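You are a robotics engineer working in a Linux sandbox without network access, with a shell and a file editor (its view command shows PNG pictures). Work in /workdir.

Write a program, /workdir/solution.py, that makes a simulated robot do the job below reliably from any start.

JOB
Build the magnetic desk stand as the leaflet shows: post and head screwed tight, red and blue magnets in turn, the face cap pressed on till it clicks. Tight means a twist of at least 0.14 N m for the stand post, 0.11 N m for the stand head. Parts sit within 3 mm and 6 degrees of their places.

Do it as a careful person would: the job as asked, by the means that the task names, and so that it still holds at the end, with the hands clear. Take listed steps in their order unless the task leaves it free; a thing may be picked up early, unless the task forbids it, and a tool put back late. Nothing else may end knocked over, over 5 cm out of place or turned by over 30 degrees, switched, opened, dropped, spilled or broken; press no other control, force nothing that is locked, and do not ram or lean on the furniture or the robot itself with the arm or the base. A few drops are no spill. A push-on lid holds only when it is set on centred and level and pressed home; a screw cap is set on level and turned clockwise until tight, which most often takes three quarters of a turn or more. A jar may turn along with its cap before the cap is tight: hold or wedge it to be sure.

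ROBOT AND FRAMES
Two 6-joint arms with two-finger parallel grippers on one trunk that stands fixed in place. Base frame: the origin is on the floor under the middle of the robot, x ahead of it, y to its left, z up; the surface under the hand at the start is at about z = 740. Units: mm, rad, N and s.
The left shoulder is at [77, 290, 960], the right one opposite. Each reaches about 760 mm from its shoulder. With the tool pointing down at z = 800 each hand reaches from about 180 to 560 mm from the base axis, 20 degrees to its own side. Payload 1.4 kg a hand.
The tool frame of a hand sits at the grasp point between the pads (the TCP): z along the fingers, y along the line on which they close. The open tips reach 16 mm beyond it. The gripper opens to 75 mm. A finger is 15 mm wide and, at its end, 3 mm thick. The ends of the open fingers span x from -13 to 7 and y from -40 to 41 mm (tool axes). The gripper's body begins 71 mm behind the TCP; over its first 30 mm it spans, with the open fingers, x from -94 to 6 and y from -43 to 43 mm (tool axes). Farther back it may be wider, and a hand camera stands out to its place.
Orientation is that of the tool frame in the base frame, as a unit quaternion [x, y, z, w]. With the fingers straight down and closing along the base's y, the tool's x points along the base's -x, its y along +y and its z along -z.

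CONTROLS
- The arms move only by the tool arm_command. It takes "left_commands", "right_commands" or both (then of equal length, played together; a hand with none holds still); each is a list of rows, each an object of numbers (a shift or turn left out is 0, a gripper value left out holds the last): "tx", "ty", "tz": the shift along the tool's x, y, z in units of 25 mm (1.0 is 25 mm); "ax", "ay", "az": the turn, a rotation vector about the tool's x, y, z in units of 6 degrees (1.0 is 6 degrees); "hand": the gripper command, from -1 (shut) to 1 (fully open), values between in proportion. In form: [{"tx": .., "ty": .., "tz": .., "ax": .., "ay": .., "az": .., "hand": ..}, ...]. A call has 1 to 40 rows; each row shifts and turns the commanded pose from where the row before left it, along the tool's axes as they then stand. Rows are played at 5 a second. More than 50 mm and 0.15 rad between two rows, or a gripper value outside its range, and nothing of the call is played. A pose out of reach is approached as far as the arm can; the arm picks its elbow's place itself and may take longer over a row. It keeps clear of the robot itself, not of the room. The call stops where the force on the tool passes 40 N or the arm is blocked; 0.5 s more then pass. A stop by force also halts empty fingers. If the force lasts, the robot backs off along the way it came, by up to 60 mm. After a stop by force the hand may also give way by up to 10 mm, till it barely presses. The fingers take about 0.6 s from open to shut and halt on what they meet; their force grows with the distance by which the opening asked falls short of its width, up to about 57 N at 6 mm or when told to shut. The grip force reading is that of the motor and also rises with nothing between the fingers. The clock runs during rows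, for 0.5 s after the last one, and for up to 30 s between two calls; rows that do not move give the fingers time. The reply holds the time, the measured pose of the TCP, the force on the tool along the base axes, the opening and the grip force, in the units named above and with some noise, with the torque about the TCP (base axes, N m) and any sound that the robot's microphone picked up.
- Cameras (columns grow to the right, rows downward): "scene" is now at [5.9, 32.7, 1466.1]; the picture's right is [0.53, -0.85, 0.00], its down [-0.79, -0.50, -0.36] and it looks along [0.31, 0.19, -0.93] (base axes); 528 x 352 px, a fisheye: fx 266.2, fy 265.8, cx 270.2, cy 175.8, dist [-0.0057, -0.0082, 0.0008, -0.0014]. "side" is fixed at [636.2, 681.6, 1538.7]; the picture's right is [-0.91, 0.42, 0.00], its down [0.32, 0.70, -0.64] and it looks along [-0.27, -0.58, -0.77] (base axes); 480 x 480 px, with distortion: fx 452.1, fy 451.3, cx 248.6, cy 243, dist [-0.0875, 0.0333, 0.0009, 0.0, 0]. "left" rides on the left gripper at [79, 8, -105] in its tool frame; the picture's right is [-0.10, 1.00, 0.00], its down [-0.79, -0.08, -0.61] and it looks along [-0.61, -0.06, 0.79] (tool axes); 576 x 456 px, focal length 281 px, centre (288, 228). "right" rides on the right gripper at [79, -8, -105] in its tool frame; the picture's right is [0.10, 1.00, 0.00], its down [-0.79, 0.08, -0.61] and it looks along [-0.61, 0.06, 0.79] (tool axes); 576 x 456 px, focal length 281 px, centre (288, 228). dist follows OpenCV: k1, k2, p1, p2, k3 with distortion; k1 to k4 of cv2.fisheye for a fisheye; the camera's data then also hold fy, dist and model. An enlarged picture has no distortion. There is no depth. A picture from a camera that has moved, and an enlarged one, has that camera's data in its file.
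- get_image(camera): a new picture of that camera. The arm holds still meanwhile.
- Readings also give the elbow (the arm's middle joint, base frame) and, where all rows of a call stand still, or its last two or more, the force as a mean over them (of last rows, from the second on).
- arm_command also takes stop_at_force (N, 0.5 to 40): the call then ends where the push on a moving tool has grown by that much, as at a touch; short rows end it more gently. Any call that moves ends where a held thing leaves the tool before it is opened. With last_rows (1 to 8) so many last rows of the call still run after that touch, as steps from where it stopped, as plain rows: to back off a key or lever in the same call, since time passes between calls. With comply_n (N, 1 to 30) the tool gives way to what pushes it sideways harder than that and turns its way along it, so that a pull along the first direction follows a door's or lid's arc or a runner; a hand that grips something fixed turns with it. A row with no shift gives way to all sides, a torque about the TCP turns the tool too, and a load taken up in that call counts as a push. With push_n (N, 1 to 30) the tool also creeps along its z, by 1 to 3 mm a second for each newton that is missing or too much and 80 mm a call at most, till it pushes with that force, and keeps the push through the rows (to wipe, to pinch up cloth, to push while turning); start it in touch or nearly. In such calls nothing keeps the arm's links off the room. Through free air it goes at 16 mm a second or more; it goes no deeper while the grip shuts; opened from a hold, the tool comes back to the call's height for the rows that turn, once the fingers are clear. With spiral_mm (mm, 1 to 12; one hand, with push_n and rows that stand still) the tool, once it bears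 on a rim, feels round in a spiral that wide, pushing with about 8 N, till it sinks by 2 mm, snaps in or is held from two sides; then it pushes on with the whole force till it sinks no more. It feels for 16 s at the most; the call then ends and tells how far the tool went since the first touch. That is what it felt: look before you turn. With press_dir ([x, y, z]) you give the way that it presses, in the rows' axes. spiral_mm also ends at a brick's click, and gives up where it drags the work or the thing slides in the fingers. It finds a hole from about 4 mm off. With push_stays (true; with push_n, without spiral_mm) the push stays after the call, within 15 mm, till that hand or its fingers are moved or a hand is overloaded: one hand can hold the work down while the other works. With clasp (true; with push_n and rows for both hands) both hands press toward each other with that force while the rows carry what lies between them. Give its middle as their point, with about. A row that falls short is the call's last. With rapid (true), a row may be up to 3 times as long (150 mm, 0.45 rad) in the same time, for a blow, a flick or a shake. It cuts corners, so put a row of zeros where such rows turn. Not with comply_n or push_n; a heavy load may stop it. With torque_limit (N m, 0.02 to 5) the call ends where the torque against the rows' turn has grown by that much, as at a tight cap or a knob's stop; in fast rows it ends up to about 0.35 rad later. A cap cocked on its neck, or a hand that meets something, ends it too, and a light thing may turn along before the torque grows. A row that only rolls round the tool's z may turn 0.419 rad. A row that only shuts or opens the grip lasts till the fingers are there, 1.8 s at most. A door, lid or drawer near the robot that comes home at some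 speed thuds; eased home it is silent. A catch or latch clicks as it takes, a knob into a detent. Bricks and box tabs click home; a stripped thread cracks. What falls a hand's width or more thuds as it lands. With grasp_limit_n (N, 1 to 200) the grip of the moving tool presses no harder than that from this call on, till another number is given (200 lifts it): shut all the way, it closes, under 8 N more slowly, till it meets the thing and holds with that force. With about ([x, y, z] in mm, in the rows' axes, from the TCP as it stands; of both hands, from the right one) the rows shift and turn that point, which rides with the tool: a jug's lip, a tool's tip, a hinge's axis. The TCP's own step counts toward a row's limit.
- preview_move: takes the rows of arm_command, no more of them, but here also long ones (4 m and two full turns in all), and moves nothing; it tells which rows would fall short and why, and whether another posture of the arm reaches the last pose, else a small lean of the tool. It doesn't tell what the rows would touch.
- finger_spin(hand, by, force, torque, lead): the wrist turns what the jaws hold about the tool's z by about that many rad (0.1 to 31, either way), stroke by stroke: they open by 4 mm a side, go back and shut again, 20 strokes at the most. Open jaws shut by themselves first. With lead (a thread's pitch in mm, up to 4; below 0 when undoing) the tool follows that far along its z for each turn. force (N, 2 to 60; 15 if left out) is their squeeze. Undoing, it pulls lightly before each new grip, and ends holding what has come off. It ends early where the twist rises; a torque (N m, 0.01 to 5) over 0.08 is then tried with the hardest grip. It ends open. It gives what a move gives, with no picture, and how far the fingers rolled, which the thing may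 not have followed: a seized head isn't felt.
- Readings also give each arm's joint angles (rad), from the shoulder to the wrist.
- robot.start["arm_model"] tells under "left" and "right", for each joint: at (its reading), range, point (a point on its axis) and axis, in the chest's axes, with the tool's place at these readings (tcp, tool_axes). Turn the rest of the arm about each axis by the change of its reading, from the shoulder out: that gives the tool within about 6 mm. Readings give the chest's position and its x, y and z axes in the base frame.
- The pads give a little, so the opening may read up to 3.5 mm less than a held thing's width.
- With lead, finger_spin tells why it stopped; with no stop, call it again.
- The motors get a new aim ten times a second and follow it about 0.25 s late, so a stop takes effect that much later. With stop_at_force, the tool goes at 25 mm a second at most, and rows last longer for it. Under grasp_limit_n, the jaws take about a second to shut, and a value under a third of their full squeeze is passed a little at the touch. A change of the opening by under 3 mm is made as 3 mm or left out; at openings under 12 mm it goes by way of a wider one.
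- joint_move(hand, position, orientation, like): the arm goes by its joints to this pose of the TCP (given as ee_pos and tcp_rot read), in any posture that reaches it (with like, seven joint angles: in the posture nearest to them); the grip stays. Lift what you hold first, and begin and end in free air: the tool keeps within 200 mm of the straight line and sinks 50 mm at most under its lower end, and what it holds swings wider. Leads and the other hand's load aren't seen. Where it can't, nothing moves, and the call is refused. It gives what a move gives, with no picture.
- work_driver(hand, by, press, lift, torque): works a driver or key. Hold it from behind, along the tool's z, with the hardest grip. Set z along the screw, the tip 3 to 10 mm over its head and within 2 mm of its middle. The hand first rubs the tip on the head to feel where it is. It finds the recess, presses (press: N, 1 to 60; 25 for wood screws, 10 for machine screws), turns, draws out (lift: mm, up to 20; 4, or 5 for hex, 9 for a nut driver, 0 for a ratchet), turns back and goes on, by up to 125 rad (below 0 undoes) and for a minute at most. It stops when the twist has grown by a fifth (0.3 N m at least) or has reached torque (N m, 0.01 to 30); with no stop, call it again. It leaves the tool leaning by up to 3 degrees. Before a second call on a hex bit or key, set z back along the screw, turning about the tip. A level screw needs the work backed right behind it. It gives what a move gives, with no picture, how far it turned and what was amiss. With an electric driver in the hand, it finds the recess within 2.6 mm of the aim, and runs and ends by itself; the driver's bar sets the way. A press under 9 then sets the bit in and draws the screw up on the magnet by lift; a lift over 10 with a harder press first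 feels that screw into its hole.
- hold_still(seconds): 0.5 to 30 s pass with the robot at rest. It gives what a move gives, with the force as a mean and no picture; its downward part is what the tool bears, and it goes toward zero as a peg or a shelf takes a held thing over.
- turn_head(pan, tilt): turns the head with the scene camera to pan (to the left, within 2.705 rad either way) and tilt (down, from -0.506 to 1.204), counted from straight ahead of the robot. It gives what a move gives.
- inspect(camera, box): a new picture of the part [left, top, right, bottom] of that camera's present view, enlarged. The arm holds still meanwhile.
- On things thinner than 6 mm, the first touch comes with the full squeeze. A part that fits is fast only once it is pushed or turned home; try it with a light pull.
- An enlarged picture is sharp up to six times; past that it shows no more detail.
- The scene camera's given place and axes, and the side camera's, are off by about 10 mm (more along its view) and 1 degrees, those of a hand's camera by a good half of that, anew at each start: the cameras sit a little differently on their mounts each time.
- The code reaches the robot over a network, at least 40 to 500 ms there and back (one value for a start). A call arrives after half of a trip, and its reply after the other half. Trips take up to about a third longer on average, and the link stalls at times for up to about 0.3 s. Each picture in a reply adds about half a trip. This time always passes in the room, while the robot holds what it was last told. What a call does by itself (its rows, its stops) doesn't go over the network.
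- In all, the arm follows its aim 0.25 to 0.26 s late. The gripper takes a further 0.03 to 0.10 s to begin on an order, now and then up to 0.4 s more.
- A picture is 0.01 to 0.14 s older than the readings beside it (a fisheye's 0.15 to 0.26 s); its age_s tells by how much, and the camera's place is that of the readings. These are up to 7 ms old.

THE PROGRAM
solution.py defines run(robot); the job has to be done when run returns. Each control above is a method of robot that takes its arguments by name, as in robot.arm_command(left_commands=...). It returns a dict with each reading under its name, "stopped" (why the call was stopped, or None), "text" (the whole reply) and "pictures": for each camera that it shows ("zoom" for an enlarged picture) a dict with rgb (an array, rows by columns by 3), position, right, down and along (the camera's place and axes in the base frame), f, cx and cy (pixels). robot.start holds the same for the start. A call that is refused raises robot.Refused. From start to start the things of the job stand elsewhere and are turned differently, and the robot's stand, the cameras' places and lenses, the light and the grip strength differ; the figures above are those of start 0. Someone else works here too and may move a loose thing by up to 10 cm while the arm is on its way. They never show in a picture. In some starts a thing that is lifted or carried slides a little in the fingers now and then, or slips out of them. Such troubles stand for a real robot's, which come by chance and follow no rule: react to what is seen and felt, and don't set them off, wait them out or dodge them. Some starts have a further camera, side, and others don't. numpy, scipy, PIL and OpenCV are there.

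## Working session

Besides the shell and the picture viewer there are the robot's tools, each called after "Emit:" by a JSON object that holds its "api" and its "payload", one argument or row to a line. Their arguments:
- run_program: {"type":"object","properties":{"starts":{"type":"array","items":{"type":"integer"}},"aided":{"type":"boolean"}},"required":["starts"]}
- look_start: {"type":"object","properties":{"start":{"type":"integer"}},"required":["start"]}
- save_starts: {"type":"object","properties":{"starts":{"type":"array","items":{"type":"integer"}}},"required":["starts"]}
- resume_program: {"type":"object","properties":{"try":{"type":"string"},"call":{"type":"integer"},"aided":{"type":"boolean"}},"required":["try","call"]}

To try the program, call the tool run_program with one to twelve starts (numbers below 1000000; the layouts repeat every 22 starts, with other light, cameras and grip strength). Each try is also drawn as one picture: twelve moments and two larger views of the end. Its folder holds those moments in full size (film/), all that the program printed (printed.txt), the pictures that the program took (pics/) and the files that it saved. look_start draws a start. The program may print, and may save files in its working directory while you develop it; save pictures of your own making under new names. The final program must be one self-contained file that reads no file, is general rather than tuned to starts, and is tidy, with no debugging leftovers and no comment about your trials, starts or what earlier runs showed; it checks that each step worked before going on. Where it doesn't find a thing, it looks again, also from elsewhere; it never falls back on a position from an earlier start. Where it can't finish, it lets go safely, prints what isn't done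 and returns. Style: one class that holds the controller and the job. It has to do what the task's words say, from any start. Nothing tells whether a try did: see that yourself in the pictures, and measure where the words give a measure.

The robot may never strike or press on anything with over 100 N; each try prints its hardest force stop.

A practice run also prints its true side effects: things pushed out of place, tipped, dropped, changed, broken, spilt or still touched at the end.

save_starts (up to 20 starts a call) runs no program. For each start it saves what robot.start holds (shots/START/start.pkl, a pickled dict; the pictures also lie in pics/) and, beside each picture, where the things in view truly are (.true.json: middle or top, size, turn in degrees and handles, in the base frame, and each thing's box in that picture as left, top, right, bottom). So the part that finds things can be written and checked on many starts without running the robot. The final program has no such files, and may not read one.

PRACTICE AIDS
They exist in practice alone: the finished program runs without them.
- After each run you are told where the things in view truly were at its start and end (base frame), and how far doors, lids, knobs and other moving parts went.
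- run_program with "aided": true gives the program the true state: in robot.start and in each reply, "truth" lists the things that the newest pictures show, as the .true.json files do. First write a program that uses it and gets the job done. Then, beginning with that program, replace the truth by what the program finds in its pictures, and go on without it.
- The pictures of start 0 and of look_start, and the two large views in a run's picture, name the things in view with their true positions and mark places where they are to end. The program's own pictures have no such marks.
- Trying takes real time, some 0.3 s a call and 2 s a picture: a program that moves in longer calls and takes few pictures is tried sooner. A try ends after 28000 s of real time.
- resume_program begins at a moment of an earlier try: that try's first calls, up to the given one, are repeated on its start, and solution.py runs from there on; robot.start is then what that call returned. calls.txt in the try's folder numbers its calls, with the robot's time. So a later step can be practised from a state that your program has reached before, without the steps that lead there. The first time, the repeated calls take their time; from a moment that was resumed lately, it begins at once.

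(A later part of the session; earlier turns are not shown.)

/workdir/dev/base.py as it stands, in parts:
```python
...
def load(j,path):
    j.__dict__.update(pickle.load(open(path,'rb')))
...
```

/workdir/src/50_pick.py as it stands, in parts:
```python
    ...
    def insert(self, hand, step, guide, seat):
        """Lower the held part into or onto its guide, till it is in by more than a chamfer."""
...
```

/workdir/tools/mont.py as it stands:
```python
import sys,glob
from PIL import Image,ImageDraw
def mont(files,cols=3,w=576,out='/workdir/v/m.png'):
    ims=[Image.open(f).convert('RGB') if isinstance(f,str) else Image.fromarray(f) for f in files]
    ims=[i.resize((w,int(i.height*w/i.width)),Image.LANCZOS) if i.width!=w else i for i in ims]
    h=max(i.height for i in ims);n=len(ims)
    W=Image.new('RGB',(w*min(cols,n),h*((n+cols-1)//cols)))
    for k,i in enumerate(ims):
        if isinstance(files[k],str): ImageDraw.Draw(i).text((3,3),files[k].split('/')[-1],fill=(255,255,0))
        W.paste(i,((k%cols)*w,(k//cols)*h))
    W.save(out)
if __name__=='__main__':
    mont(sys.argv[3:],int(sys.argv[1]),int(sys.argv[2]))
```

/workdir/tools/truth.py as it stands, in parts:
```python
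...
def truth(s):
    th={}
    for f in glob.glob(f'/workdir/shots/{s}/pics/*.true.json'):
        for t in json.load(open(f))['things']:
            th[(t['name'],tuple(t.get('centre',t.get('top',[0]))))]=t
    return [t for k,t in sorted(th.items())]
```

```bash
cd /workdir && cat src/50_pick.py src/60_screw.py src/70_job.py
```

```text
    # ------------------------------------------------------------ choosing a grip

    def awkwardness(self, hand, T, width, solids):
        """How tight the room is around the tool at T and above it, and how strained the arm."""
        a = self.solve(hand, T)
        if not self.within_reach(hand, a, 0.12):
            return math.inf
        balls = moved_balls(T, gripper_balls(round(width)))
        room = gaps(np.vstack([balls + (0, 0, lift, 0) for lift in (0, 12, 30, 60, 110)]), solids)
        if room.min() < -0.5:
            return math.inf
        strain = np.maximum(np.r_[0.85 - a[2], a[2] - 2.45, np.abs(a[3:]) - (1.25, 0.9, 1.5)], 0)
        return float(np.sum(np.maximum(7 - room, 0) ** 2) / 4 + 100 * strain @ strain + 2 * (a[4] ** 2 + a[5] ** 2))

    def best_turn(self, hand, kind, pose, pitch, width, solids, lean=0.0):
        """The least awkward of the grips around a part at pose: its cost and its yaw.

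        With lean, the part is tipped by that much about the line on which the fingers close."""
        yaws = np.arange(0, 360, 180 if kind == "ballast" else 10) * DEG
        grips = [tipped(kind, pose, yaw, lean) @ grip_pose(kind, yaw, pitch) for yaw in yaws]
        return min((self.awkwardness(hand, T, width, solids), yaw) for T, yaw in zip(grips, yaws))

    def plan(self, part, seat, leans=(0,), hands=SIDE):
        """The best way to take a part and set it at seat."""
        kind, grip = part["kind"], GRIPS[part["kind"]]
        there = self.obstacles([part])
        best = Way(math.inf, part)
        for degrees, hand, pose in itertools.product(sorted(range(-60, 66, 5), key=lambda d: abs(d - 10)), hands,
                                                     namings(kind, part["pose"])):
            pitch, cost = degrees * DEG, ((degrees - 10) / 9) ** 2 + (hand not in self.out)
            if cost < best.cost:
                here = there + placed(SHAPES[kind]["solids"], pose)
                more, yaw = self.best_turn(hand, kind, pose, pitch, grip.width + 2 * grip.play, here)
                cost += more
            for lean in np.sign(pitch) * np.radians(leans) if cost < best.cost else ():
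                more, final = self.best_turn(hand, kind, seat, pitch, grip.width + 4, there, lean)
                if cost + more + 40 * lean ** 2 < best.cost:
                    best = Way(cost + more + 40 * lean ** 2, part, pose, hand, pitch, yaw, final, lean)
        return best

    # ------------------------------------------------------------ picking up and setting down

    def see_part(self, hand, part, doubt, others=()):
        """Measure a loose part's pose through the hand's camera; it may also lie in one of the other poses."""
        kind, shape, old = part["kind"], SHAPES[part["kind"]], part["pose"]
        view = self.screened(self.look(hand, part_points(kind, old), doubt + 4), part)
        fits = [find_shape(view, shape, poses, doubt, spread(doubt, doubt, 4, 5, 5, 10)) for poses in ([old], others) if poses]
        seen, info, share = max(fits, key=lambda fit: fit[2] + 0.05 * (fit is fits[0]))
        if share < 0.4:
            self.parts = [p for p in self.parts if p is not part]
            raise Trouble("the %s is not where it was" % kind)
        rest = self.settled(view, kind, seen)
        if abs(rest[2, 2]) > 0.9999 and 0 < abs(rest[2, 3] - seen[2, 3]) < 7:
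            seen = self.learn(view, seen, info, rest, (50, 50, 0.5, 0.6, 0.6, 90))
            rest = self.settled(view, kind, seen)
            rest = fit_shape(self.screened(view, part), shape, seen, (rest, spread(9, 9, 0.6, 0.3, 0.3, 9)), (4, 3, 2))[0]
        elif abs(rest[2, 3] - seen[2, 3]) < 7:
            rest = shifted(rest, (seen[:3, 3] - rest[:3, 3]) / 2)
        else:
            rest = seen
        part["pose"] = like(kind, rest, old)

    def approach(self, way):
        """Hover over a part and look at it; tells whether it lies so that the planned grip still fits."""
        part, hand = way.part, way.hand
        kind, grip = part["kind"], GRIPS[part["kind"]]
        part["pose"] = way.pose
        held = grip_pose(kind, way.yaw, way.pitch)
        self.travel(hand, self.above(hand, way.pose @ held, TIPS, self.rise_over(way)), max(grip.width + 2 * grip.play, 40))
        under = middle_of(kind, way.pose) * (1, 1, 0) + UP * part_points(kind, way.pose)[:, 2].min()
        self.see_part(hand, part, 14, [shifted(T, under) for T in sum(rests(kind), [])] if kind in COLOURS else ())
        return (np.linalg.norm(offset(way.pose, part["pose"])[3:]) < 12 * DEG and
                self.awkwardness(hand, part["pose"] @ held, grip.width + 2 * grip.play, self.obstacles()) < math.inf)

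    @staticmethod
    def rise_over(way):
        """How far over its grip the tool has to be for the fingertips to be well clear of the part."""
        kind, pose = way.part["kind"], way.part["pose"]
        return part_points(kind, pose)[:, 2].max() - apply(pose @ grip_pose(kind, way.yaw, way.pitch), TIPS)[2] + 20

    def pick(self, way):
        part, hand = way.part, way.hand
        kind, grip = part["kind"], GRIPS[part["kind"]]

        def goal(lift=0.0):
            return shifted(part["pose"] @ grip_pose(kind, way.yaw, way.pitch), lift * UP)

        over = self.rise_over(way) - 10
        self.steer(hand, self.above(hand, goal(), TIPS, over), pace=10, width=grip.width + 2 * grip.play)
        self.trim(hand, goal(over), TIPS, 1.2, 4.0)
        self.glide(hand, goal(2), TIPS)
        self.see_part(hand, part, 4)
        self.trim(hand, goal(), TIPS, 0.7, 1.0)
        self.set_jaws(hand, 0, grip.squeeze)
        if not -4.5 < self.opening(hand) - grip.width < 1.5:
            raise Trouble("the fingers did not close on the %s" % kind)
        grasp = inverse(self.tool(hand)) @ part["pose"]
        middle = apply(grasp, (0, 0, grip.height + 4))
        across = grasp[:3, 1] * np.sign(grasp[1, 1]) if kind == "ballast" else np.cross(grasp[:3, 2], np.cross((0, 1, 0), grasp[:3, 2]))
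        part["grasp"] = shifted(turned(grasp, rot_between(across, (0, 1, 0)), middle), (0, -middle[1], 0))
        self.held = part
        self.glide(hand, shifted(self.tool(hand), 25 * UP), TIPS)

    def let_go(self, hand, play, rise):
        part = self.held
        part["pose"] = self.tool(hand) @ part["grasp"]
        self.play(hand, [self.slack(hand)], rest=1)
        self.set_jaws(hand, GRIPS[part["kind"]].width + 2 * play)
        self.held = None
        self.glide(hand, shifted(self.tool(hand), rise * UP), TIPS)

    def set_down(self, hand, pose):
        """Stand the held part on the mat at pose and let it go."""
        part = self.held
        T = pose @ inverse(part["grasp"])
        self.travel(hand, self.above(hand, T, TIPS, 22))
        self.glide(hand, shifted(T, -5 * UP), TIPS, 4, touching=True)
        self.let_go(hand, 6, part_balls(part["kind"])[:, 2].max() + 15)
        part["pose"] = frame((*part["pose"][:2, 3], MAT), rot_z(heading(part["pose"][:3, 0])))

    def relay(self, part, seat):
        """Stand a part up where a hand can take it on to its seat."""
        kind = part["kind"]
        radius = part_balls(kind)[:, :2].max() + 8
        for hand in sorted(SIDE, key=lambda h: np.linalg.norm(seat[:3, 3] - arm_base(h))):
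            for spot in self.free_spots(hand, radius)[::9][:8]:
                way = self.plan(part, frame(spot), LEANS.get(kind, (0,)))
                if way.cost < math.inf and self.plan({**part, "pose": frame(spot)}, seat).cost < AWKWARD:
                    if self.approach(way):
                        self.pick(way)
                        self.set_down(way.hand, tipped(kind, frame(spot), way.final, way.lean) @ frame(R=rot_z(way.final - way.yaw)))
                    return True
        return False

    def fetch(self, step):
        """Take up a part for a step. Returns the hand, the part's guide, and its seat on that guide."""
        for _ in range(5):
            if not self.loose(step.kind):
                self.search(step.kind)
            guide, seat = self.seat_for(step)
            way = Way(math.inf, None)
            for part in sorted(self.loose(step.kind), key=lambda p: np.linalg.norm(p["pose"][:3, 3] - guide["pose"][:3, 3])):
                if way.cost > 6:
                    way = min(self.plan(part, guide["pose"] @ seat), way, key=lambda w: w.cost)
            if way.cost > AWKWARD and self.relay(way.part, guide["pose"] @ seat):
                continue
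            if way.cost == math.inf:
                break
            if self.approach(way):
                self.pick(way)
                return way.hand, guide, seat @ frame(R=rot_z(way.final - way.yaw))
        raise Trouble("the %s cannot be taken" % step.kind)

    # ------------------------------------------------------------ putting in

    def see_stand(self, view, guide, doubt):
        """Measure a built-in part's pose. The stand is loose on the mat, so all of it is taken to have moved along."""
        old = guide["pose"]
        pose, _, share = find_shape(self.screened(view, guide), SHAPES[guide["kind"]], [old], doubt,
                                    spread(doubt / 2, doubt / 2, 0.8, 0.3, 0.3, 3))
        if share < 0.35:
            raise Trouble("the %s is not seen" % guide["kind"])
        move = frame((*pose[:2, 3], old[2, 3]), rot_z(offset(old, pose)[5]) @ old[:3, :3]) @ inverse(old)
        for part in self.parts:
            if part["built"]:
                part["pose"] = move @ part["pose"]
        return pose

    def watch(self, hand, guide, seat, doubt):
        """Look at the held part and at the part it goes onto. Returns the seat, given on that part, as it is seen."""
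        part = self.held
        shape, held = SHAPES[part["kind"]], self.tool(hand) @ part["grasp"]
        points = np.r_[part_points(part["kind"], held), part_points(guide["kind"], guide["pose"])]
        near = np.abs(points[:, 2] - held[2, 3]) < 70
        view = self.look(hand, points[near], 4)
        turn = np.kron(np.eye(2), part["grasp"][:3, :3])
        firm = turn.T @ spread(1.0, 0.3, 0.7, 0.7, 2, 0.7) @ turn
        seen, _, share = find_shape(self.screened(view, part), shape, [held], doubt, firm)
        if share < 0.3:
            raise Trouble("the %s is not seen in the hand" % part["kind"])
        part["grasp"] = inverse(self.tool(hand)) @ seen
        return self.see_stand(view, guide, doubt + 5) @ seat

    def insert(self, hand, step, guide, seat):
        """Lower the held part into or onto its guide, till it is in by more than a chamfer."""
        part = self.held
        at = guide["pose"] @ seat

        def goal(height):
            return at @ frame((0, 0, height)) @ inverse(part["grasp"])

        def tip():
            return part["grasp"][:3, 3]

        hover = max(step.entry + 16, 27 if step.guide == "head" else 0, 0)
        self.travel(hand, self.above(hand, goal(step.entry), tip(), hover - step.entry))
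        at = self.watch(hand, guide, seat, 6)
        for attempt in range(6):
            self.glide(hand, goal(step.entry + 5), tip())
            self.trim(hand, goal(step.entry), tip(), 0.6)
            at = self.watch(hand, guide, seat, 2)
            self.trim(hand, goal(step.entry - 0.5), tip(), 0.25)
            self.steer(hand, self.solve_with(hand, goal(step.entry - 9), tip(), WRIST_JOINTS | SHOULDER), SHOULDER, 3, touching=True)
            at = self.watch(hand, guide, seat, 2)
            if self.height_over(hand, goal(step.entry), tip()) < -step.depth:
                return at
            self.glide(hand, goal(step.entry + 12), tip())
        raise Trouble("the %s does not go in" % part["kind"])

    def seat_for(self, step):
        guide = next(p for p in self.parts if p["kind"] == step.guide)
        count = sum(p["built"] for p in self.parts if p["kind"] == step.kind)
        x, y = 0, 0
        if step.kind == "ballast":
            x = (23, -23)[count]
        elif step.kind in ("red", "blue"):
            x, y = POCKETS[2 * count + (step.kind == "blue")]
        return guide, frame((x, y, step.height))

    def misfit(self, hand, part, guide, seat):
        """See where a part that was let go has come to lie: how far from its seat (mm), and how tilted."""
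        kind = part["kind"]
        view = self.look(hand, np.r_[part_points(kind, part["pose"]), part_points(guide["kind"], guide["pose"])], 4)
        at = self.see_stand(view, guide, 7) @ seat
        seen, _, share = find_shape(self.screened(view, part), SHAPES[kind], [at], 8, spread(3, 3, 3, 4, 4, 5))
        if share < 0.35:
            raise Trouble("the %s is not seen in its place" % kind)
        part["pose"] = guide["pose"] @ seat @ inverse(at) @ seen
        miss, ray = seen[:3, 3] - at[:3, 3], unit(at[:3, 3] - view["pose"][:3, 3])
        return np.linalg.norm(miss - 0.7 * ray * (miss @ ray)), tilt_of(inverse(at) @ seen)

    def place(self, step):
        hand, guide, seat = self.fetch(step)
        part = self.held
        at = self.insert(hand, step, guide, seat)
        self.glide(hand, at @ frame((0, 0, -3)) @ inverse(part["grasp"]), part["grasp"][:3, 3], 4, touching=True)
        self.let_go(hand, 4, 25)
        distance, tilt = self.misfit(hand, part, guide, seat)
        if distance > 2 or tilt > 4.5 * DEG:
            raise Trouble("the %s does not sit right" % step.kind)
        part["built"] = True

    # ------------------------------------------------------------ screwing

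    def pressing(self, hand, a, point, push):
        """The extra aim with which the joints press a point down with push newtons."""
        return -push * jacobian(hand, a, point)[2] / 1000 / STIFFNESS

    def twist(self, hand, point):
        """The clockwise torque (N m) that the motors put on an upright axis through point."""
        a = self.angles(hand)
        levers = jacobian(hand, a, point) / np.r_[1000, 1000, 1000, 1, 1, 1][:, None]
        return -np.linalg.solve(levers.T, STIFFNESS * (self.aim[hand] - a))[5]

    def swing(self, hand, T, axis, turns, push=0):
        """Lead the tool from T about an upright axis through a list of angles."""
        path = np.array([self.solve(hand, turned(T, rot_z(turn), axis)) for turn in turns])
        low, high = self.lag[hand]
        way = np.clip(np.gradient(path, axis=0) / abs(turns[1] - turns[0]) / 0.02, -1, 1)
        aims = path + (low + high) / 2 + way * (high - low) / 2
        self.play(hand, [aim + self.pressing(hand, a, axis, push) for aim, a in zip(aims, path)], rest=1)

    def plan_strokes(self, hand, part):
        """The tool's pitch for screwing a part, and the yaws at which a stroke begins and ends."""
        kind, place = part["kind"], frame(part["pose"][:3, 3])
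        solids = self.obstacles([p for p in self.parts if p["built"] or p is part])
        balls = gripper_balls(GRIPS[kind].width + 16)
        ways = []
        for degrees in range(10, 56, 5):
            def easy(yaw):
                T = place @ grip_pose(kind, yaw, degrees * DEG, SCREW_GRIP[kind])
                a = self.solve(hand, T)
                return self.within_reach(hand, a, 0.2) and clearance(moved_balls(T, balls), solids) > 15

            middle = heading(place[:3, 3] - arm_base(hand))
            first, last = (len(list(itertools.takewhile(easy, middle + side * np.arange(0, 81, 5) * DEG))) - 1
                           for side in (1, -1))
            ways.append((first + last - degrees / 4, degrees * DEG, middle + 5 * DEG * first, middle - 5 * DEG * last))
        return max(ways)[1:]

    def see_screw(self, hand, part, guide):
        """Measure the stand, and how high the part stands on its guide."""
        points = np.r_[part_points(part["kind"], part["pose"]), part_points(guide["kind"], guide["pose"])]
        view = self.look(hand, points[np.abs(points[:, 2] - part["pose"][2, 3]) < 60], 5)
        below = self.see_stand(view, guide, 7)
        expected = frame(below[:3, 3] + (part["pose"][2, 3] - guide["pose"][2, 3]) * below[:3, 2], below[:3, :3])
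        poses = [expected @ frame(R=rot_z(a * DEG)) for a in range(0, 60 if part["kind"] == "head" else 1, 10)]
        seen, _, share = find_shape(self.screened(view, part), SHAPES[part["kind"]], poses, 5,
                                    spread(0.7, 0.7, 3, 0.5, 0.5, 10))
        if share < 0.35:
            raise Trouble("the %s is not seen on the %s" % (part["kind"], guide["kind"]))
        rise = offset(below, seen)[2]
        part["pose"] = frame(guide["pose"][:3, 3] + rise * UP, rot_z(heading(seen[:3, 0])))
        return seen, rise

    # ------------------------------------------------------------ the job

    def recover(self):
        """After a mishap: put down what is still held, clear the hands away and find everything again."""
        for hand in sorted(self.out):
            if self.held and self.opening(hand) > GRIPS[self.held["kind"]].width - 5:
                self.put_aside(hand)
            elif self.held:
                self.parts = [p for p in self.parts if p is not self.held]
                self.held = None
            else:
                self.play(hand, [self.slack(hand)], rest=1)
                self.set_jaws(hand, min(self.opening(hand) + 12, 75))
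            self.glide(hand, shifted(self.tool(hand), 40 * UP), TIPS)
        self.survey()

    def put_aside(self, hand):
        part, kind = self.held, self.held["kind"]
        self.glide(hand, shifted(self.tool(hand), 45 * UP), TIPS)
        solids = self.obstacles()
        spots = self.free_spots(hand, part_balls(kind)[:, :2].max() + 8)[::7][:6]
        poses = [frame(spot, rot_z(yaw * DEG)) for spot in spots for yaw in range(0, 360, 15)]
        self.set_down(hand, min(poses, key=lambda T: self.awkwardness(hand, T @ inverse(part["grasp"]), GRIPS[kind].width + 12, solids)))

    def persist(self, action, *details):
        """Do something, and try it again after a mishap."""
        for attempt in range(5):
            try:
                if attempt:
                    self.recover()
                return action(*details)
            except Trouble as trouble:
                last = trouble
        raise last
```

```bash
cd /workdir && cat dev/base.py dev/t7.py tools/lagfit.py tools/truth.py tools/vis.py
```

```text
import pickle,time,os,sys
np.set_printoptions(precision=2,suppress=True,linewidth=200)
KIND={'stand foot':'foot','ballast weight':'ballast','foot cover':'cover','trim ring':'ring','stand post':'post','stand head':'head','red magnet':'red','blue magnet':'blue','face cap':'cap'}
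LOG=open('log.txt','w')
def say(*a):
    LOG.write(' '.join(('%.2f'%x if isinstance(x,float) else str(x)) for x in a)+'\n');LOG.flush()
VIEWS=[];_fit=fit_shape;_make=make_view
def make_view(p,pose):
    v=_make(p,pose);v['n']=len(VIEWS);v['fits']={};VIEWS.append(v)
    for o in VIEWS[:-3]:
        o.pop('edges',None);o.pop('maps',None)
    return v
def name_of(shape):
    return next((k for k,s in SHAPES.items() if s is shape),'other')
def fit_shape(view,shape,T,prior,*a,**k):
    r=_fit(view,shape,T,prior,*a,**k);n=name_of(shape)
    if 'fits' in view:
        key=(n,tuple(np.round(prior[0][:2,3]/25)) if n in('red','ballast') else 0)
        if r[2]>view['fits'].get(key,(0,0,-1))[2]:view['fits'][key]=(n,r[0],r[2],seen_edges(view,shape,r[0],7)[1],list(view['screens']))
    return r
WR=[]
def dump(j):
    pickle.dump(WR,open('wr.pkl','wb'))
    os.makedirs('v',exist_ok=True)
    for v in VIEWS:
        im=v['rgb'].copy()
        for i,((n,T,s,px,_),col) in enumerate(zip(v['fits'].values(),[(255,0,255),(255,255,0),(0,255,255),(255,128,0)]*20)):
            for p in px: cv2.circle(im,tuple(np.round(p*16).astype(int)),10,col,-1,cv2.LINE_AA,4)
            cv2.putText(im,'%s %.2f'%(n,s),(5,30+16*i),0,.5,col)
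        cv2.imwrite('v/%03d.png'%v['n'],im[...,::-1])
    pickle.dump([{k:x for k,x in v.items() if k not in('lab','edges','maps')} for v in VIEWS],open('views.pkl','wb'))
class Spy:
    def __init__(s,r):s.r=r;s.start=r.start;s.Refused=r.Refused;s.n=0
    def __getattr__(s,k):
        f=getattr(s.r,k)
        def g(**kw):
            s.n+=1;r=f(**kw);s.last=r
            t=[l for l in r['text'].split('\n') if any(w in l.lower() for w in('sound','click','thud','crack','heard','short','stopped'))]
            if t or r.get('stopped'):say('  !call',s.n,k,r.get('stopped'),t)
            return r
        return g
STATE=('aim','lag','errors','sightings','lens','out','held','parts','foot','pallet','bench')
def save(j,tag):
    pickle.dump({'call':j.robot.n,**{k:v for k,v in j.__dict__.items() if k not in('robot','now')}},open('state_%s.pkl'%tag,'wb'));say('STATE',tag,'call',j.robot.n)
def load(j,path):
    j.__dict__.update(pickle.load(open(path,'rb')))
def begin(robot,run=None,tag=None):
    robot=Spy(robot)
    if run is None:return DeskStandJob(robot)
    import glob
    j=DeskStandJob.__new__(DeskStandJob);j.robot=robot;load(j,glob.glob('/workdir/runs/%s*/state_%s.pkl'%(run,tag))[0]);robot.n=j.__dict__.pop('call',29)
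    j.now=robot.hold_still(seconds=0.5)
    if not hasattr(j,'optics'):j.optics={h:(281.,np.array([576.,456.])) for h in SIDE}
    return j
def true_of(j,kind):
    return [(t['centre'],t['yaw'],t['tilt']) for t in j.robot.last.get('truth',[]) if KIND.get(t['name'])==kind]
def from_truth(j,s):
    sys.path.insert(0,'/workdir/tools');from truth import truth
    for t in truth(s%22):
        c=np.array(t['centre'])
        if t['name']=='desk stand pallet':j.pallet=frame((c[0],c[1],MAT))
        if t['name'] in KIND:
            k=KIND[t['name']];yaw=t['yaw']*DEG+(math.pi/2 if k in('ballast','foot') else 0)
            j.parts.append(dict(kind=k,pose=frame((c[0],c[1],t['foot_top_z'][0]),rot_z(yaw)),built=k=='foot'))
    j.foot=next(p for p in j.parts if p['kind']=='foot')
    box=lambda lo,hi:hull(apply(j.pallet,corners(lo,hi)))
    j.bench=[box((-210,-900,-300),(700,900,-12)),box((-150,-350,-12),(150,350,0)),hull(apply(j.pallet,[(x,y,z) for y in(-300,370) for x,z in((175,-12),(320,230),(450,230),(450,-12))]))]
def trace(cls,name,after):
    f=getattr(cls,name)
    def g(self,*a,**k):
        n=self.robot.n;r=f(self,*a,**k)
        try:after(self,r,self.robot.n-n,*a,**k)
        except Exception as e:say('trace',name,repr(e))
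        return r
    setattr(cls,name,g)
def off(A,B):
    e=offset(A,B);return np.r_[e[:3],e[3:]/DEG]
def woff(A,B):
    return np.r_[B[:3,3]-A[:3,3],rot_log(B[:3,:3]@A[:3,:3].T)/DEG]
def fits():
    v=VIEWS[-1];return 'v%d '%v['n']+' '.join('%s %.2f'%(f[0],f[2]) for f in v['fits'].values())
J=DeskStandJob
trace(J,'trim',lambda j,r,n,h,T,pt,*a,**k:say('   trim',n,r,apply(j.tool(h),pt)-apply(T,pt)) if VERB>1 or not r else 0)
trace(J,'see_part',lambda j,r,n,h,p,d,o=():say(' see',fits(),p['pose'][:3,3],'tilt',tilt_of(p['pose'])/DEG) if VERB else 0)
trace(J,'watch',lambda j,r,n,h,g,s,d:say(' watch',fits(),'guide',woff(g['pose']@s,r)[:3],'held',woff(r,j.tool(h)@j.held['grasp']),'grasp',j.held['grasp'][:3,3]) if VERB else 0)
trace(J,'pick',lambda j,r,n,w:say('PICK',w.part['kind'],w.hand,'cost',float(w.cost),'pitch',round(w.pitch/DEG),'lean',round(w.lean/DEG),'at',w.pose[:3,3].round(),'calls',n,'open',j.opening(w.hand),'grasp',w.part['grasp'][:3,3],'#',j.robot.n))
trace(J,'calibrate',lambda j,r,n,h:n and say('CAL',h,len(j.sightings[h]),'res',np.abs([off(k,j.tool(h,a)@rel) for a,rel,k,W in j.sightings[h]]).max(0),'off',j.errors[h][5:11]/DEG,'lens',j.lens[h][:3,3]))
VERB=2
trace(J,'steer',lambda j,r,n,h,goal,free=ALL_JOINTS,*a,**k:say('   steer miss',(j.angles(h)-goal)*free/DEG,'at',goal,'#',j.robot.n) if not k.get('touching') and np.abs((j.angles(h)-goal)*free).max()>1.2*DEG else 0)
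VERB=1
trace(J,'play',lambda j,r,n,h,*a,**k:WR.append((h,j.aim[h].copy(),j.angles(h),j.now[h+'_wrist_force'],j.now[h+'_moment'],j.held and j.held['kind'])))
trace(J,'misfit',lambda j,r,n,h,p,g,s:say('MISFIT',p['kind'],fits(),'dist',float(r[0]),'tilt',r[1]/DEG,off(g['pose']@s,p['pose']),'foot',j.foot['pose'][:2,3],heading(j.foot['pose'][:3,0])/DEG))
trace(J,'take_stock',lambda j,r,n,v:say('STOCK v%d'%v['n'],' '.join('%s%s%s'%(p['kind'],tuple(int(x) for x in p['pose'][:2,3]),'t%d'%(tilt_of(p['pose'])/DEG) if tilt_of(p['pose'])>.1 else '') for p in j.loose()).replace(', ',','),'#',j.robot.n))
trace(J,'set_down',lambda j,r,n,h,p:say('SETDOWN',h,p[:3,3],'#',j.robot.n))
class Trouble(RuntimeError):
    def __init__(s,m):super().__init__(m);say('TROUBLE',m,fits() if VIEWS else '')
VERB=0
def put_on(j,step):
    hand,guide,seat=j.persist(j.fetch,step);part=j.held
    global VERB;VERB=1
    at=guide['pose']@seat
    goal=lambda h:at@frame((0,0,h))@inverse(part['grasp'])
    tip=lambda:part['grasp'][:3,3]
    j.travel(hand,j.above(hand,goal(step.entry),tip(),16))
    at=j.watch(hand,guide,seat,6)
    j.glide(hand,goal(step.entry+6),tip());j.trim(hand,goal(step.entry+1),tip(),.6)
    at=j.watch(hand,guide,seat,2)
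    j.trim(hand,goal(step.entry),tip(),.25)
    j.steer(hand,j.solve_with(hand,goal(step.entry-11),tip(),WRIST_JOINTS|SHOULDER),SHOULDER,3,touching=True)
    at=j.watch(hand,guide,seat,2);say('truth',true_of(j,step.kind),true_of(j,'foot'),j.now[hand+'_wrist_force'])
    VERB=0
    return hand,part,guide
def screw(j,step,final):
    hand,part,guide=put_on(j,step);kind=step.kind
    part['pose']=j.tool(hand)@part['grasp'];j.held=None
    pitch,first,last=j.plan_strokes(hand,part);say('strokes',pitch/DEG,first/DEG,last/DEG)
    tips=np.array([1.5,0,14]);c=part['pose'][:3,3]
    j.swing(hand,j.tool(hand),c,-np.linspace(0,30,6)*DEG,6)
    for k in range(30):
        j.play(hand,[j.slack(hand)],rest=1)
        j.set_jaws(hand,min(GRIPS[kind].width+18,75))
        G=lambda yaw:frame(part['pose'][:3,3])@grip_pose(kind,yaw,pitch,SCREW_GRIP[kind])
        here=first+wrap(heading(j.tool(hand)[:3,1])-math.pi/2-first)
        if k==0:j.steer(hand,j.solve(hand,G(here)),pace=8)
        j.swing(hand,G(first),part['pose'][:3,3],np.linspace(here-first,0,int(abs(here-first)/.125)+2))
        seen,rise=j.see_screw(hand,part,guide)
        T=frame(seen[:3,3])@grip_pose(kind,first,pitch,SCREW_GRIP[kind]);e=woff(T,j.tool(hand))
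        j.trim(hand,T,tips,1.2,3);j.set_jaws(hand,0,40)
        say('grip',k,fits(),'rise',rise,'err',e[:3],woff(T,j.tool(hand))[:3],true_of(j,kind),true_of(j,'foot'),'#',j.robot.n)
        c=seen[:3,3];out=[];n=math.ceil((first-last)/(25*DEG));tight=False
        for i in range(n):
            j.swing(hand,T,c,-(first-last)*np.linspace(i,i+1,5)/n,8)
            out.append((j.twist(hand,c),j.now[hand+'_moment'][2],j.now[hand+'_wrist_force'][2]))
            if out[-1][0]>.17:tight=True;break
        say('  ',*np.array(out).T,woff(turned(T,rot_z(-(first-last)*(i+1)/n),c),j.tool(hand)))
        if tight:break
    T=j.tool(hand)
    for k,push in enumerate(final):
        j.swing(hand,T,c,-np.linspace(k,k+1,3)*2*DEG,push);now=j.now;j.robot.get_image(camera=hand)
        say('twist',k,j.twist(hand,c),now[hand+'_moment'][2],now[hand+'_wrist_force'],woff(T,j.tool(hand)),true_of(j,kind),true_of(j,'foot'))
    j.play(hand,[j.slack(hand)],rest=1);j.set_jaws(hand,min(GRIPS[kind].width+18,75))
    say('end',j.see_screw(hand,part,guide)[1],fits());part['built']=True
    j.glide(hand,shifted(j.tool(hand),70*UP),tips)
def run(robot):
    j=begin(robot)
    try:
        j.survey()
        j.calibrate('right');j.calibrate('left');save(j,'cal')
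        for i,step in enumerate(STEPS[:4]):j.persist(j.place,step)
        screw(j,STEPS[4],[8]*4+[15]*3)
        screw(j,STEPS[5],[8]*4+[15]*4+[25]*5)
    finally:dump(j)
import sys;sys.path.insert(0,'/workdir/tools')
from vis import *
for run in sys.argv[1:]:
  for hand in SIDE:
    W=[w for w in pickle.load(open('runs/%s/wr.pkl'%run,'rb')) if w[0]==hand]
    A=[];b=[];idx=[]
    for p,w in zip(W,W[1:]):
        d=w[2]-p[2];J=jacobian(hand,w[1],np.array([400.,0,850]));Ji=np.linalg.inv(J)
        g=np.r_[0,sag(w[2],np.r_[np.zeros(11),1,1,1,np.zeros(6)])[1:4],0,0]
        for i in range(6):
            if abs(d[i])>3*DEG:
                r=np.zeros(15);r[:6]=-Ji[i]*np.r_[1,1,1,DEG,DEG,DEG]/DEG;r[6+i]=np.sign(d[i])
                if 1<=i<=3:r[11+i]=g[i]
                A.append(r);b.append((w[1]-w[2])[i]/DEG);idx.append(i)
    A=np.array(A);b=np.array(b);idx=np.array(idx)
    x=np.linalg.solve(A.T@A+np.diag([.003]*3+[.1]*3+[.01]*9),A.T@b);r=A@x-b
    print(run,hand,len(b),'E',x[:6],'half',x[6:12],'grav',x[12:],'res',np.array([r[idx==i].std() for i in range(6)]))
import json,glob,os
def truth(s):
    th={}
    for f in glob.glob(f'/workdir/shots/{s}/pics/*.true.json'):
        for t in json.load(open(f))['things']:
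            th[(t['name'],tuple(t.get('centre',t.get('top',[0]))))]=t
    return [t for k,t in sorted(th.items())]
import sys,pickle,glob,os
sys.path.insert(0,'/workdir/tools')
for f in sorted(glob.glob('/workdir/src/[0-2]*.py')): exec(compile(open(f).read(),f,'exec'))
from mont import mont
from truth import truth
np.set_printoptions(precision=2,suppress=True,linewidth=200)
def campose(c): 
    U,_,V=np.linalg.svd(np.array([c['right'],c['down'],c['along']]).T);return frame(c['position'],U@V)
def draw(view,items,scale=1,crop=None):
    im=cv2.resize(view['rgb'],None,fx=scale,fy=scale,interpolation=cv2.INTER_CUBIC).copy()
    for (shape,T),col in zip(items,[(255,0,255),(255,255,0),(0,255,255),(255,128,0)]*5):
        _,px,_=seen_edges(view,shape,T,7)
        for p in px: cv2.circle(im,tuple(np.round(((p+.5)*scale-.5)*16).astype(int)),10,col,-1,cv2.LINE_AA,4)
    return im
def load_views(run,idx):
    V=pickle.load(open(glob.glob(f'/workdir/runs/{run}*/views.pkl')[0],'rb'));out=[]
    for i in idx:
        o=V[i];v=make_view(dict(rgb=o['rgb'],f=o['f'],cx=o['centre'][0]+.5,cy=o['centre'][1]+.5),o['pose']);out.append({**o,**v})
    return out
def last_fit(v,kind):
    f=[f for f in v['fits'].values() if f[0]==kind][-1];v['screens']=f[4];return f[1]
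```

View /workdir/start0/pics/000_scene.png

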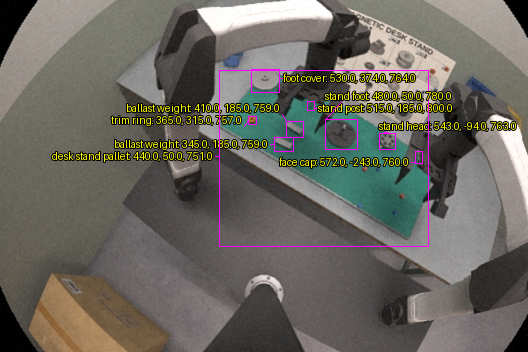

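```bash
cd /workdir && cat runs/024_start0/log.txt | cut -c1-260; echo; cat runs/024_start3/log.txt | cut -c1-260; python3 tools/lagfit.py 024_start0 024_start3; ls runs/024_start0
```

```text
STOCK v1 foot(497,63) cover(548,387) head(557,-80) cap(586,-230) ballast(426,199) ballast(361,199) post(532,198) ring(383,330) red(624,77) red(426,-54) red(414,-201) blue(452,-94) blue(312,-91) blue(354,-201) # 10
   steer miss [-0.14 -0.2   0.33  0.21  1.21 -0.07] at [ 0.79  0.24  1.57  1.33  0.   -0.01] # 11
   steer miss [ 0.19  0.75 -2.13  1.38 -0.06  0.27] at [ 0.89  1.18  0.62  1.25 -0.45  1.5 ] # 36
CAL right 8 res [1.32 1.42 0.87 0.11 0.18 0.28] off [-1.3   0.2   0.94  0.69  2.32 -1.59] lens [  78.17   -5.74 -103.76]
CAL left 9 res [0.78 1.85 1.13 0.14 0.18 0.19] off [ 0.3   0.57  0.58  2.32 -3.74 -0.9 ] lens [ 73.29  11.36 -96.71]
STATE cal call 71
PICK ballast left cost 8.26 pitch 10 lean 0 at [427. 199. 752.] calls 10 open 53.40 grasp [ 3.37  0.   22.1 ] # 85
   steer miss [ 0.17  1.28 -0.    1.11 -0.01  0.23] at [-0.53  1.05  0.9   0.97  0.13 -0.5 ] # 98
MISFIT ballast v26 foot 0.78 ballast 0.87 dist 0.17 tilt 2.29 [ 0.14 -0.17  0.13 -0.54  2.23  0.41] foot [500.36  64.87] -0.29
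   steer miss [ 0.04 -1.55 -0.27 -0.84  0.01 -0.  ] at [-0.53  1.    0.88  1.07  0.13 -0.5 ] # 100
PICK ballast left cost 8.61 pitch 10 lean 0 at [362. 200. 752.] calls 7 open 53.40 grasp [ 2.84 -0.   22.91] # 110
MISFIT ballast v32 foot 0.78 ballast 0.89 dist 1.45 tilt 0.66 [ 1.23  0.58 -0.53  0.18  0.64  0.1 ] foot [499.4   64.92] -0.28
   steer miss [ 0.03 -0.3  -1.37  0.63  0.02 -0.06] at [ 0.14  0.86  1.27  0.79  0.05 -0.02] # 136
PICK cover left cost 4.50 pitch 10 lean 0 at [548. 387. 752.] calls 8 open 23.80 grasp [ 5.95  0.   33.11] # 145
MISFIT cover v38 foot 0.71 cover 0.58 dist 0.29 tilt 0.40 [-0.3  -0.26  0.35 -0.01 -0.4   0.01] foot [498.83  63.03] -0.29
PICK ring left cost 11.00 pitch 10 lean 0 at [383. 330. 751.] calls 9 open 22.80 grasp [ 2.62 -0.   19.51] # 178
   steer miss [ 0.08  0.92 -0.    1.25 -0.03  0.05] at [-0.58  0.98  0.94  1.03  0.02  0.14] # 194
MISFIT ring v44 foot 0.69 ring 0.72 dist 0.80 tilt 0.48 [-0.73  0.44 -0.11 -0.39 -0.29  0.  ] foot [498.07  61.33] -0.29
   steer miss [ 0.37  0.34 -1.49 -0.13 -0.11 -0.18] at [-0.28  0.73  1.23  0.9   0.04  0.09] # 199
PICK post left cost 0.03 pitch 10 lean 0 at [532. 199. 752.] calls 14 open 19.00 grasp [ 9.4   0.   61.17] # 212
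 watch v47 post 0.60 foot 0.65 guide [-0.01  0.01 -0.03] held [ 2.14 -3.44 27.01 -0.76 -1.03 -0.13] grasp [ 8.65 -0.18 60.97]
 watch v48 post 0.70 foot 0.76 guide [ 0.   -0.01  0.02] held [ 0.22 -0.48 18.09 -0.15 -0.11  0.03] grasp [ 8.64 -0.24 60.95]
   trim 12 False [ 3.54 -2.74 12.45]
 watch v49 post 0.66 foot 0.70 guide [-0.01 -0.01 -0.01] held [ 1.37 -1.56  9.94  0.07  0.59  0.  ] grasp [ 8.66 -0.2  60.98]
truth [([482.0, 48.0, 856.0], -100.0, 0)] [([480.0, 50.0, 780.0], -90.0, 0)] [-2.2, 0.7, 3.1]
strokes 10.00 51.46 -108.54
TROUBLE the foot is not seen v50 foot 0.13

STOCK v1 foot(481,14) cover(475,306) head(488,-202) cap(549,-275) ballast(344,147) ballast(409,148) post(514,149) ring(363,278) red(585,49) red(509,-57) red(402,-252) blue(432,-118) blue(343,-253) blue(335,46) # 11
CAL right 9 res [1.29 1.43 0.86 0.13 0.18 0.34] off [ 0.34 -0.12  0.58  0.44 -0.63  0.52] lens [ 76.52   2.05 -91.37]
   steer miss [-0.13  0.78 -2.53  1.42 -0.01 -0.09] at [ 0.49  0.75  0.66  1.5   0.28 -1.46] # 43
   steer miss [-0.19 -0.13  0.34 -0.17 -0.9   1.21] at [-0.88  0.34  1.44  1.36  0.    0.01] # 45
   steer miss [ 0.1   0.62 -0.87  1.21  0.08 -0.1 ] at [-0.5   1.16  0.64  1.37 -0.28  1.4 ] # 73
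CAL left 9 res [1.89 1.65 1.41 0.13 0.11 0.36] off [ 0.73 -1.39  1.8  -5.77  0.2   1.  ] lens [  83.55   11.3  -102.37]
STATE cal call 75
PICK ballast left cost 9.90 pitch 20 lean 0 at [409. 148. 752.] calls 10 open 53.50 grasp [ 4.63  0.   22.99] # 89
   steer miss [ 0.24  1.37 -0.   -0.31  0.07  0.03] at [-0.61  1.12  0.84  0.95  0.21 -0.58] # 102
MISFIT ballast v31 foot 0.83 ballast 0.90 dist 1.30 tilt 2.48 [-0.84  0.03 -1.    0.24 -2.47  0.45] foot [481.49  12.63] 0.09
   steer miss [ 0.27 -1.35  0.14 -0.24 -0.07  0.3 ] at [-0.48  0.33  2.    0.71  0.07 -0.53] # 131
PICK ballast left cost 8.91 pitch 10 lean 0 at [344. 147. 752.] calls 9 open 53.50 grasp [ 2.99 -0.   23.24] # 142
MISFIT ballast v37 foot 0.83 ballast 0.92 dist 1.13 tilt 3.40 [-0.85  0.31 -0.67  0.21 -3.4   0.27] foot [482.63  14.47] 0.43
PICK cover left cost 4.82 pitch 15 lean 0 at [476. 307. 752.] calls 8 open 23.80 grasp [ 6.48  0.   32.77] # 170
   trim 12 False [ 16.43 -13.07  89.63]
TROUBLE the foot is not seen v41 cover 0.60 foot 0.22
   steer miss [ 0.36  2.26 -0.    4.63 -0.53  0.9 ] at [-0.6   1.    0.45  1.37  0.01 -0.09] # 189
   steer miss [-0.35  0.73 -2.44  2.53  0.55 -0.46] at [-0.59  0.92  0.45  1.5   0.   -0.08] # 190
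   steer miss [-0.66 -1.48  0.98 -0.65  0.39 -0.41] at [-0.51  0.07  1.77  1.1  -0.02  0.01] # 191
SETDOWN left [399.59 113.4  752.  ] # 196
   steer miss [-0.05 -0.25  0.1  -0.02  0.52 -1.45] at [ 0.87  0.01  1.82  1.32  0.   -0.  ] # 199
STOCK v43 cover(399,110) head(488,-202) cap(549,-275) post(514,149) ring(363,278) red(585,49) red(509,-57) red(402,-252) blue(432,-118) blue(343,-253) blue(335,46) # 205
   steer miss [-0.01  0.16 -0.   -1.26  0.   -0.01] at [ 0.86  1.01  0.99  0.84  0.02 -0.01] # 219
PICK cover right cost 5.82 pitch 15 lean 0 at [400. 110. 752.] calls 11 open 24.30 grasp [ 7.31  0.   32.2 ] # 219
MISFIT cover v49 foot 0.72 cover 0.59 dist 0.54 tilt 0.32 [-0.76 -0.69  0.6   0.24 -0.22 -0.  ] foot [480.74  16.05] 0.11
PICK ring left cost 12.69 pitch 15 lean 0 at [363. 278. 751.] calls 10 open 22.40 grasp [ 3.72  0.   19.58] # 256
   trim 12 False [ 29.68 -21.39  83.96]
  !call 281 arm_command None ["left hand out of reach, approached as far as the arm can: row 1 (row 1: the arm can't take that pose from this posture; short by 5.0 mm and 0.017 rad)"]
MISFIT ring v55 foot 0.56 ring 0.55 dist 5.70 tilt 0.73 [-6.98  1.37  0.3  -0.05 -0.73  0.01] foot [475.27  14.51] 0.11
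TROUBLE the ring does not sit right v55 foot 0.56 ring 0.55
   steer miss [ 0.04  2.71 -0.    2.7   0.05  0.  ] at [-0.61  1.23  0.45  1.39  0.   -0.08] # 286
   steer miss [ 0.16 -2.48  0.23  0.31  0.92  0.16] at [ 0.87  0.01  1.82  1.32  0.   -0.  ] # 288
STOCK v57 head(488,-202) cap(549,-275) post(514,149) ring(500,8) red(584,48) red(509,-57) red(402,-252) blue(432,-118) blue(335,46) blue(343,-253) # 294
   steer miss [ 0.52  0.45  2.04  1.52  0.09 -0.19] at [ 0.59  1.07  0.84  0.99 -0.13  0.58] # 296
TROUBLE the ring cannot be taken v58 ring 0.94
STOCK v60 head(488,-202) cap(549,-275) post(514,149) ring(501,8) red(585,49) red(509,-57) red(403,-252) blue(432,-118) blue(335,46) blue(343,-253) # 308
TROUBLE the ring is not where it was v61 ring 0.36
   steer miss [ 0.04  1.28  0.   -1.46 -0.09 -0.07] at [-0.59  0.96  0.91  0.92  0.07 -0.24] # 314
   steer miss [ 0.14 -0.66  1.78 -0.96 -0.1   0.42] at [-0.59  0.64  0.92  1.23  0.07 -0.24] # 315
   steer miss [-0.03 -1.38  0.38  0.41  0.42  0.06] at [ 0.87  0.01  1.82  1.32  0.   -0.  ] # 316
STOCK v63 head(488,-202) cap(549,-275) post(514,149) ring(500,8) red(584,49) red(509,-57) red(402,-252) blue(432,-118) blue(343,-253) blue(335,46) # 322
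   steer miss [-0.36 -0.9   1.93 -1.14  0.04 -0.24] at [-0.59  1.04  0.91  0.9   0.07 -0.24] # 324
TROUBLE the ring cannot be taken v64 ring 0.46
   steer miss [ 0.03  1.66  0.   -0.63 -0.03  0.04] at [-0.6   0.94  0.97  0.93  0.07 -0.24] # 328
   steer miss [ 0.14 -1.59  0.36  0.09  0.13 -0.06] at [ 0.87  0.01  1.82  1.32  0.   -0.  ] # 330
STOCK v66 head(488,-202) cap(549,-275) post(513,149) ring(500,8) red(584,49) red(509,-57) red(403,-252) blue(432,-118) blue(335,47) blue(343,-253) # 336
   steer miss [ 0.17  0.03 -1.21  1.06 -0.15 -0.23] at [-0.59  1.04  0.91  0.9   0.07 -0.24] # 338
TROUBLE the ring cannot be taken v67 ring 0.44
024_start0 left 150 E [-1.62 -0.27 -0.98  0.05  0.16 -0.25] half [0.16 1.3  1.03 0.7  0.7  0.73] grav [-0.14 -0.17 -3.99] res [0.21 0.37 0.44 0.38 0.12 0.25]
024_start0 right 60 E [-0.32  1.48 -0.2   0.14  0.11 -0.03] half [0.42 1.22 1.14 0.68 0.77 0.91] grav [ 0.04 -0.53 -2.94] res [0.09 0.44 0.5  0.37 0.2  0.23]
024_start3 left 214 E [-1.68  1.14 -0.26  0.46  0.45  0.02] half [ 0.13  1.19 -0.52  0.7   0.67  0.76] grav [-0.3   0.43  6.37] res [0.28 0.57 2.12 0.7  0.23 0.23]
024_start3 right 104 E [-0.68 -0.73  1.52 -0.09 -0.12  0.16] half [0.12 1.36 0.96 0.59 0.86 0.76] grav [-0.17 -0.9   0.06] res [0.26 0.44 0.46 0.46 0.16 0.25]
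calls.txt
film
film.png
log.txt
pics
printed.txt
solution.py
state_cal.pkl
v
views.pkl
wr.pkl
```

```bash
cd /workdir && python3 -c "
import pickle
s=pickle.load(open('shots/0/start.pkl','rb'))
print(s.keys()); print(s['text'][:1500]); print(s['arm_model']['left'])
for i in range(6):
    s=pickle.load(open('shots/%d/start.pkl'%i,'rb'))
    print(i,s['left_ee_pos'],s['left_tcp_rot'],s['right_ee_pos'],s['right_tcp_rot'],s['left_wrist_force'],s['right_wrist_force'])
"; python3 -c "
import sys;sys.path.insert(0,'tools')
from truth import truth
for t in truth(0):print(t)
"
```

```text
dict_keys(['stopped', 'text', 't', 'left_ee_pos', 'left_tcp_rot', 'left_wrist_force', 'left_moment', 'left_gripper_width', 'left_finger_force', 'left_joint angles', 'left_elbow', 'right_ee_pos', 'right_tcp_rot', 'right_wrist_force', 'right_moment', 'right_gripper_width', 'right_finger_force', 'right_joint angles', 'right_elbow', 'chest position', 'chest axes', 'head pan, tilt', 'pictures', 'arm_model'])
t: 0.0
left_ee_pos: [306.7, 125.8, 992.7]
left_tcp_rot: [0.007, 1.0, -0.005, -0.002]
left_wrist_force: [0.0, -0.7, -0.5]
left_moment: [0.01, 0.0, 0.03]
left_gripper_width: 75.1
left_finger_force: 0.0
left_joint angles: [0.536, 0.257, 0.0, 1.485, 1.398, 1.56, 0.522]
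left_elbow: [135.0, 256.2, 1215.1]
right_ee_pos: [296.9, -152.0, 998.8]
right_tcp_rot: [-0.004, 1.0, 0.003, -0.003]
right_wrist_force: [0.8, -0.3, -0.7]
right_moment: [0.02, 0.05, -0.01]
right_gripper_width: 75.1
right_finger_force: 0.0
right_joint angles: [0.48, 0.18, 0.0, 1.557, 1.408, 1.56, 0.473]
right_elbow: [119.0, -269.0, 1220.0]
chest position: [0.0, 0.1, 960.1]
chest axes: [[1.0, 0.0, 0.0], [0.0, 1.0, 0.0], [0.0, 0.0, 1.0]]
head pan, tilt: [0.562, 1.201]
{'at': [0.53634, 0.25674, 0.0, 1.48493, 1.39749, 1.55945, 0.52185], 'range': [[-2.58309, 3.01942], [-1.53589, 2.05949], [0.0, 0.0], [0.03491, 3.05433], [-1.53589, 1.53589], [0.03491, 3.10669], [-2.05949, 2.05949]], 'point': [[60.0, 300.0, -40.9], [77.2, 289.8, 0.0], [77.2, 289.8, 0.0], [134.8, 255.5, 255.3], [351.1, 126.9, 272.8], [385.2, 106.7, 198.9], [351.2, 126.5, 163.5]], 'axis': [[0.0, 0.0, -1.0], [0.511, 0.8596, 0.0], [0.0, 0.0, 0.0], [0.511, 0.8596, 0.0], [0.511, 0.8596, 0.0], [0.8596, -0.511, 0.0025], [0.0036, 0.011, 0.9999]], 'slides': [False, False, False, False, False, False, False], 'tcp': [306.7, 125.7, 32.7], 'tool_axes': [[-0.9999, 0.0146, 0.0035], [0.0145, 0.9998, -0.0111], [-0.0036, -0.011, -0.9999]]}
0 [306.7, 125.8, 992.7] [0.007, 1.0, -0.005, -0.002] [296.9, -152.0, 998.8] [-0.004, 1.0, 0.003, -0.003] [0.0, -0.7, -0.5] [0.8, -0.3, -0.7]
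1 [279.6, 186.0, 1025.8] [0.006, 1.0, 0.003, 0.003] [279.5, -436.5, 963.8] [0.005, 1.0, -0.002, -0.014] [-0.3, 0.1, 0.2] [0.3, -0.1, -0.7]
2 [345.9, 192.0, 966.6] [0.006, 1.0, 0.003, 0.003] [263.8, -63.4, 966.8] [-0.01, 1.0, -0.003, 0.002] [0.3, 0.0, 0.2] [0.4, -0.7, 0.3]
3 [258.5, 82.8, 1022.5] [0.008, 1.0, -0.003, 0.001] [329.8, -215.0, 965.8] [-0.004, 1.0, 0.004, -0.003] [-0.7, -0.4, -1.0] [-0.2, -1.0, 1.0]
4 [342.2, 195.2, 966.0] [0.005, 1.0, -0.001, -0.002] [310.9, -114.1, 967.4] [-0.007, 1.0, 0.007, -0.002] [0.5, 0.2, 0.1] [0.1, 0.2, 0.1]
5 [294.5, 155.5, 990.2] [0.007, 1.0, -0.005, 0.003] [265.6, -48.8, 1005.2] [-0.01, 1.0, 0.004, -0.004] [0.1, -0.7, -0.3] [-0.3, -0.5, 0.2]
{'name': 'ballast weight', 'centre': [345.0, 185.0, 759.0], 'size': [54.0, 20.0, 15.0], 'yaw': -87.0, 'tilt': 0, 'foot_top_z': [752.0, 767.0], 'box': [317, 127, 365, 152]}
{'name': 'ballast weight', 'centre': [410.0, 185.0, 759.0], 'size': [54.0, 20.0, 15.0], 'yaw': -94.0, 'tilt': 0, 'foot_top_z': [752.0, 767.0], 'box': [318, 180, 362, 199]}
{'name': 'blue magnet', 'centre': [298.0, -106.0, 758.0], 'size': [12.0, 12.0, 12.0], 'yaw': -91.0, 'tilt': 0, 'foot_top_z': [752.0, 764.0], 'box': [82, 109, 99, 122]}
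{'name': 'blue magnet', 'centre': [340.0, -216.0, 758.0], 'size': [12.0, 12.0, 12.0], 'yaw': -90.0, 'tilt': 0, 'foot_top_z': [752.0, 764.0], 'box': [17, 150, 34, 162]}
{'name': 'blue magnet', 'centre': [437.0, -108.0, 758.0], 'size': [12.0, 12.0, 12.0], 'yaw': 151.0, 'tilt': 0, 'foot_top_z': [752.0, 764.0], 'box': [129, 211, 141, 222]}
{'name': 'desk stand pallet', 'centre': [440.0, 50.0, 751.0], 'size': [700.0, 300.0, 23.0], 'yaw': -90.0, 'tilt': 0, 'foot_top_z': [740.0, 763.0], 'box': [0, 70, 549, 290]}
{'name': 'face cap', 'centre': [572.0, -243.0, 760.0], 'size': [59.0, 59.0, 16.0], 'yaw': -43.0, 'tilt': 0, 'foot_top_z': [752.0, 768.0], 'box': [70, 270, 109, 299]}
{'name': 'foot cover', 'centre': [530.0, 374.0, 764.0], 'size': [100.0, 100.0, 25.0], 'yaw': -153.0, 'tilt': 0, 'foot_top_z': [752.0, 777.0], 'box': [431, 225, 504, 279]}
{'name': 'red magnet', 'centre': [400.0, -216.0, 758.0], 'size': [12.0, 12.0, 12.0], 'yaw': -90.0, 'tilt': 0, 'foot_top_z': [752.0, 764.0], 'box': [44, 192, 58, 203]}
{'name': 'red magnet', 'centre': [411.0, -69.0, 758.0], 'size': [12.0, 12.0, 12.0], 'yaw': 22.0, 'tilt': 0, 'foot_top_z': [752.0, 764.0], 'box': [148, 193, 160, 205]}
{'name': 'red magnet', 'centre': [608.0, 64.0, 746.0], 'size': [12.0, 12.0, 12.0], 'yaw': 130.0, 'tilt': 0, 'foot_top_z': [740.0, 752.0], 'box': [263, 285, 271, 294]}
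{'name': 'stand foot', 'centre': [480.0, 50.0, 780.0], 'size': [100.0, 100.0, 56.0], 'yaw': -90.0, 'tilt': 0, 'foot_top_z': [752.0, 808.0], 'box': [212, 205, 280, 263]}
{'name': 'stand head', 'centre': [543.0, -94.0, 763.0], 'size': [59.0, 59.0, 23.0], 'yaw': 141.0, 'tilt': 0, 'foot_top_z': [752.0, 775.0]}
{'name': 'stand post', 'centre': [515.0, 185.0, 800.0], 'size': [20.0, 20.0, 96.0], 'yaw': -90.0, 'tilt': 0, 'foot_top_z': [752.0, 848.0], 'box': [331, 244, 352, 298]}
{'name': 'trim ring', 'centre': [365.0, 315.0, 757.0], 'size': [24.0, 24.0, 10.0], 'yaw': -90.0, 'tilt': 0, 'foot_top_z': [752.0, 762.0], 'box': [438, 138, 463, 160]}
```

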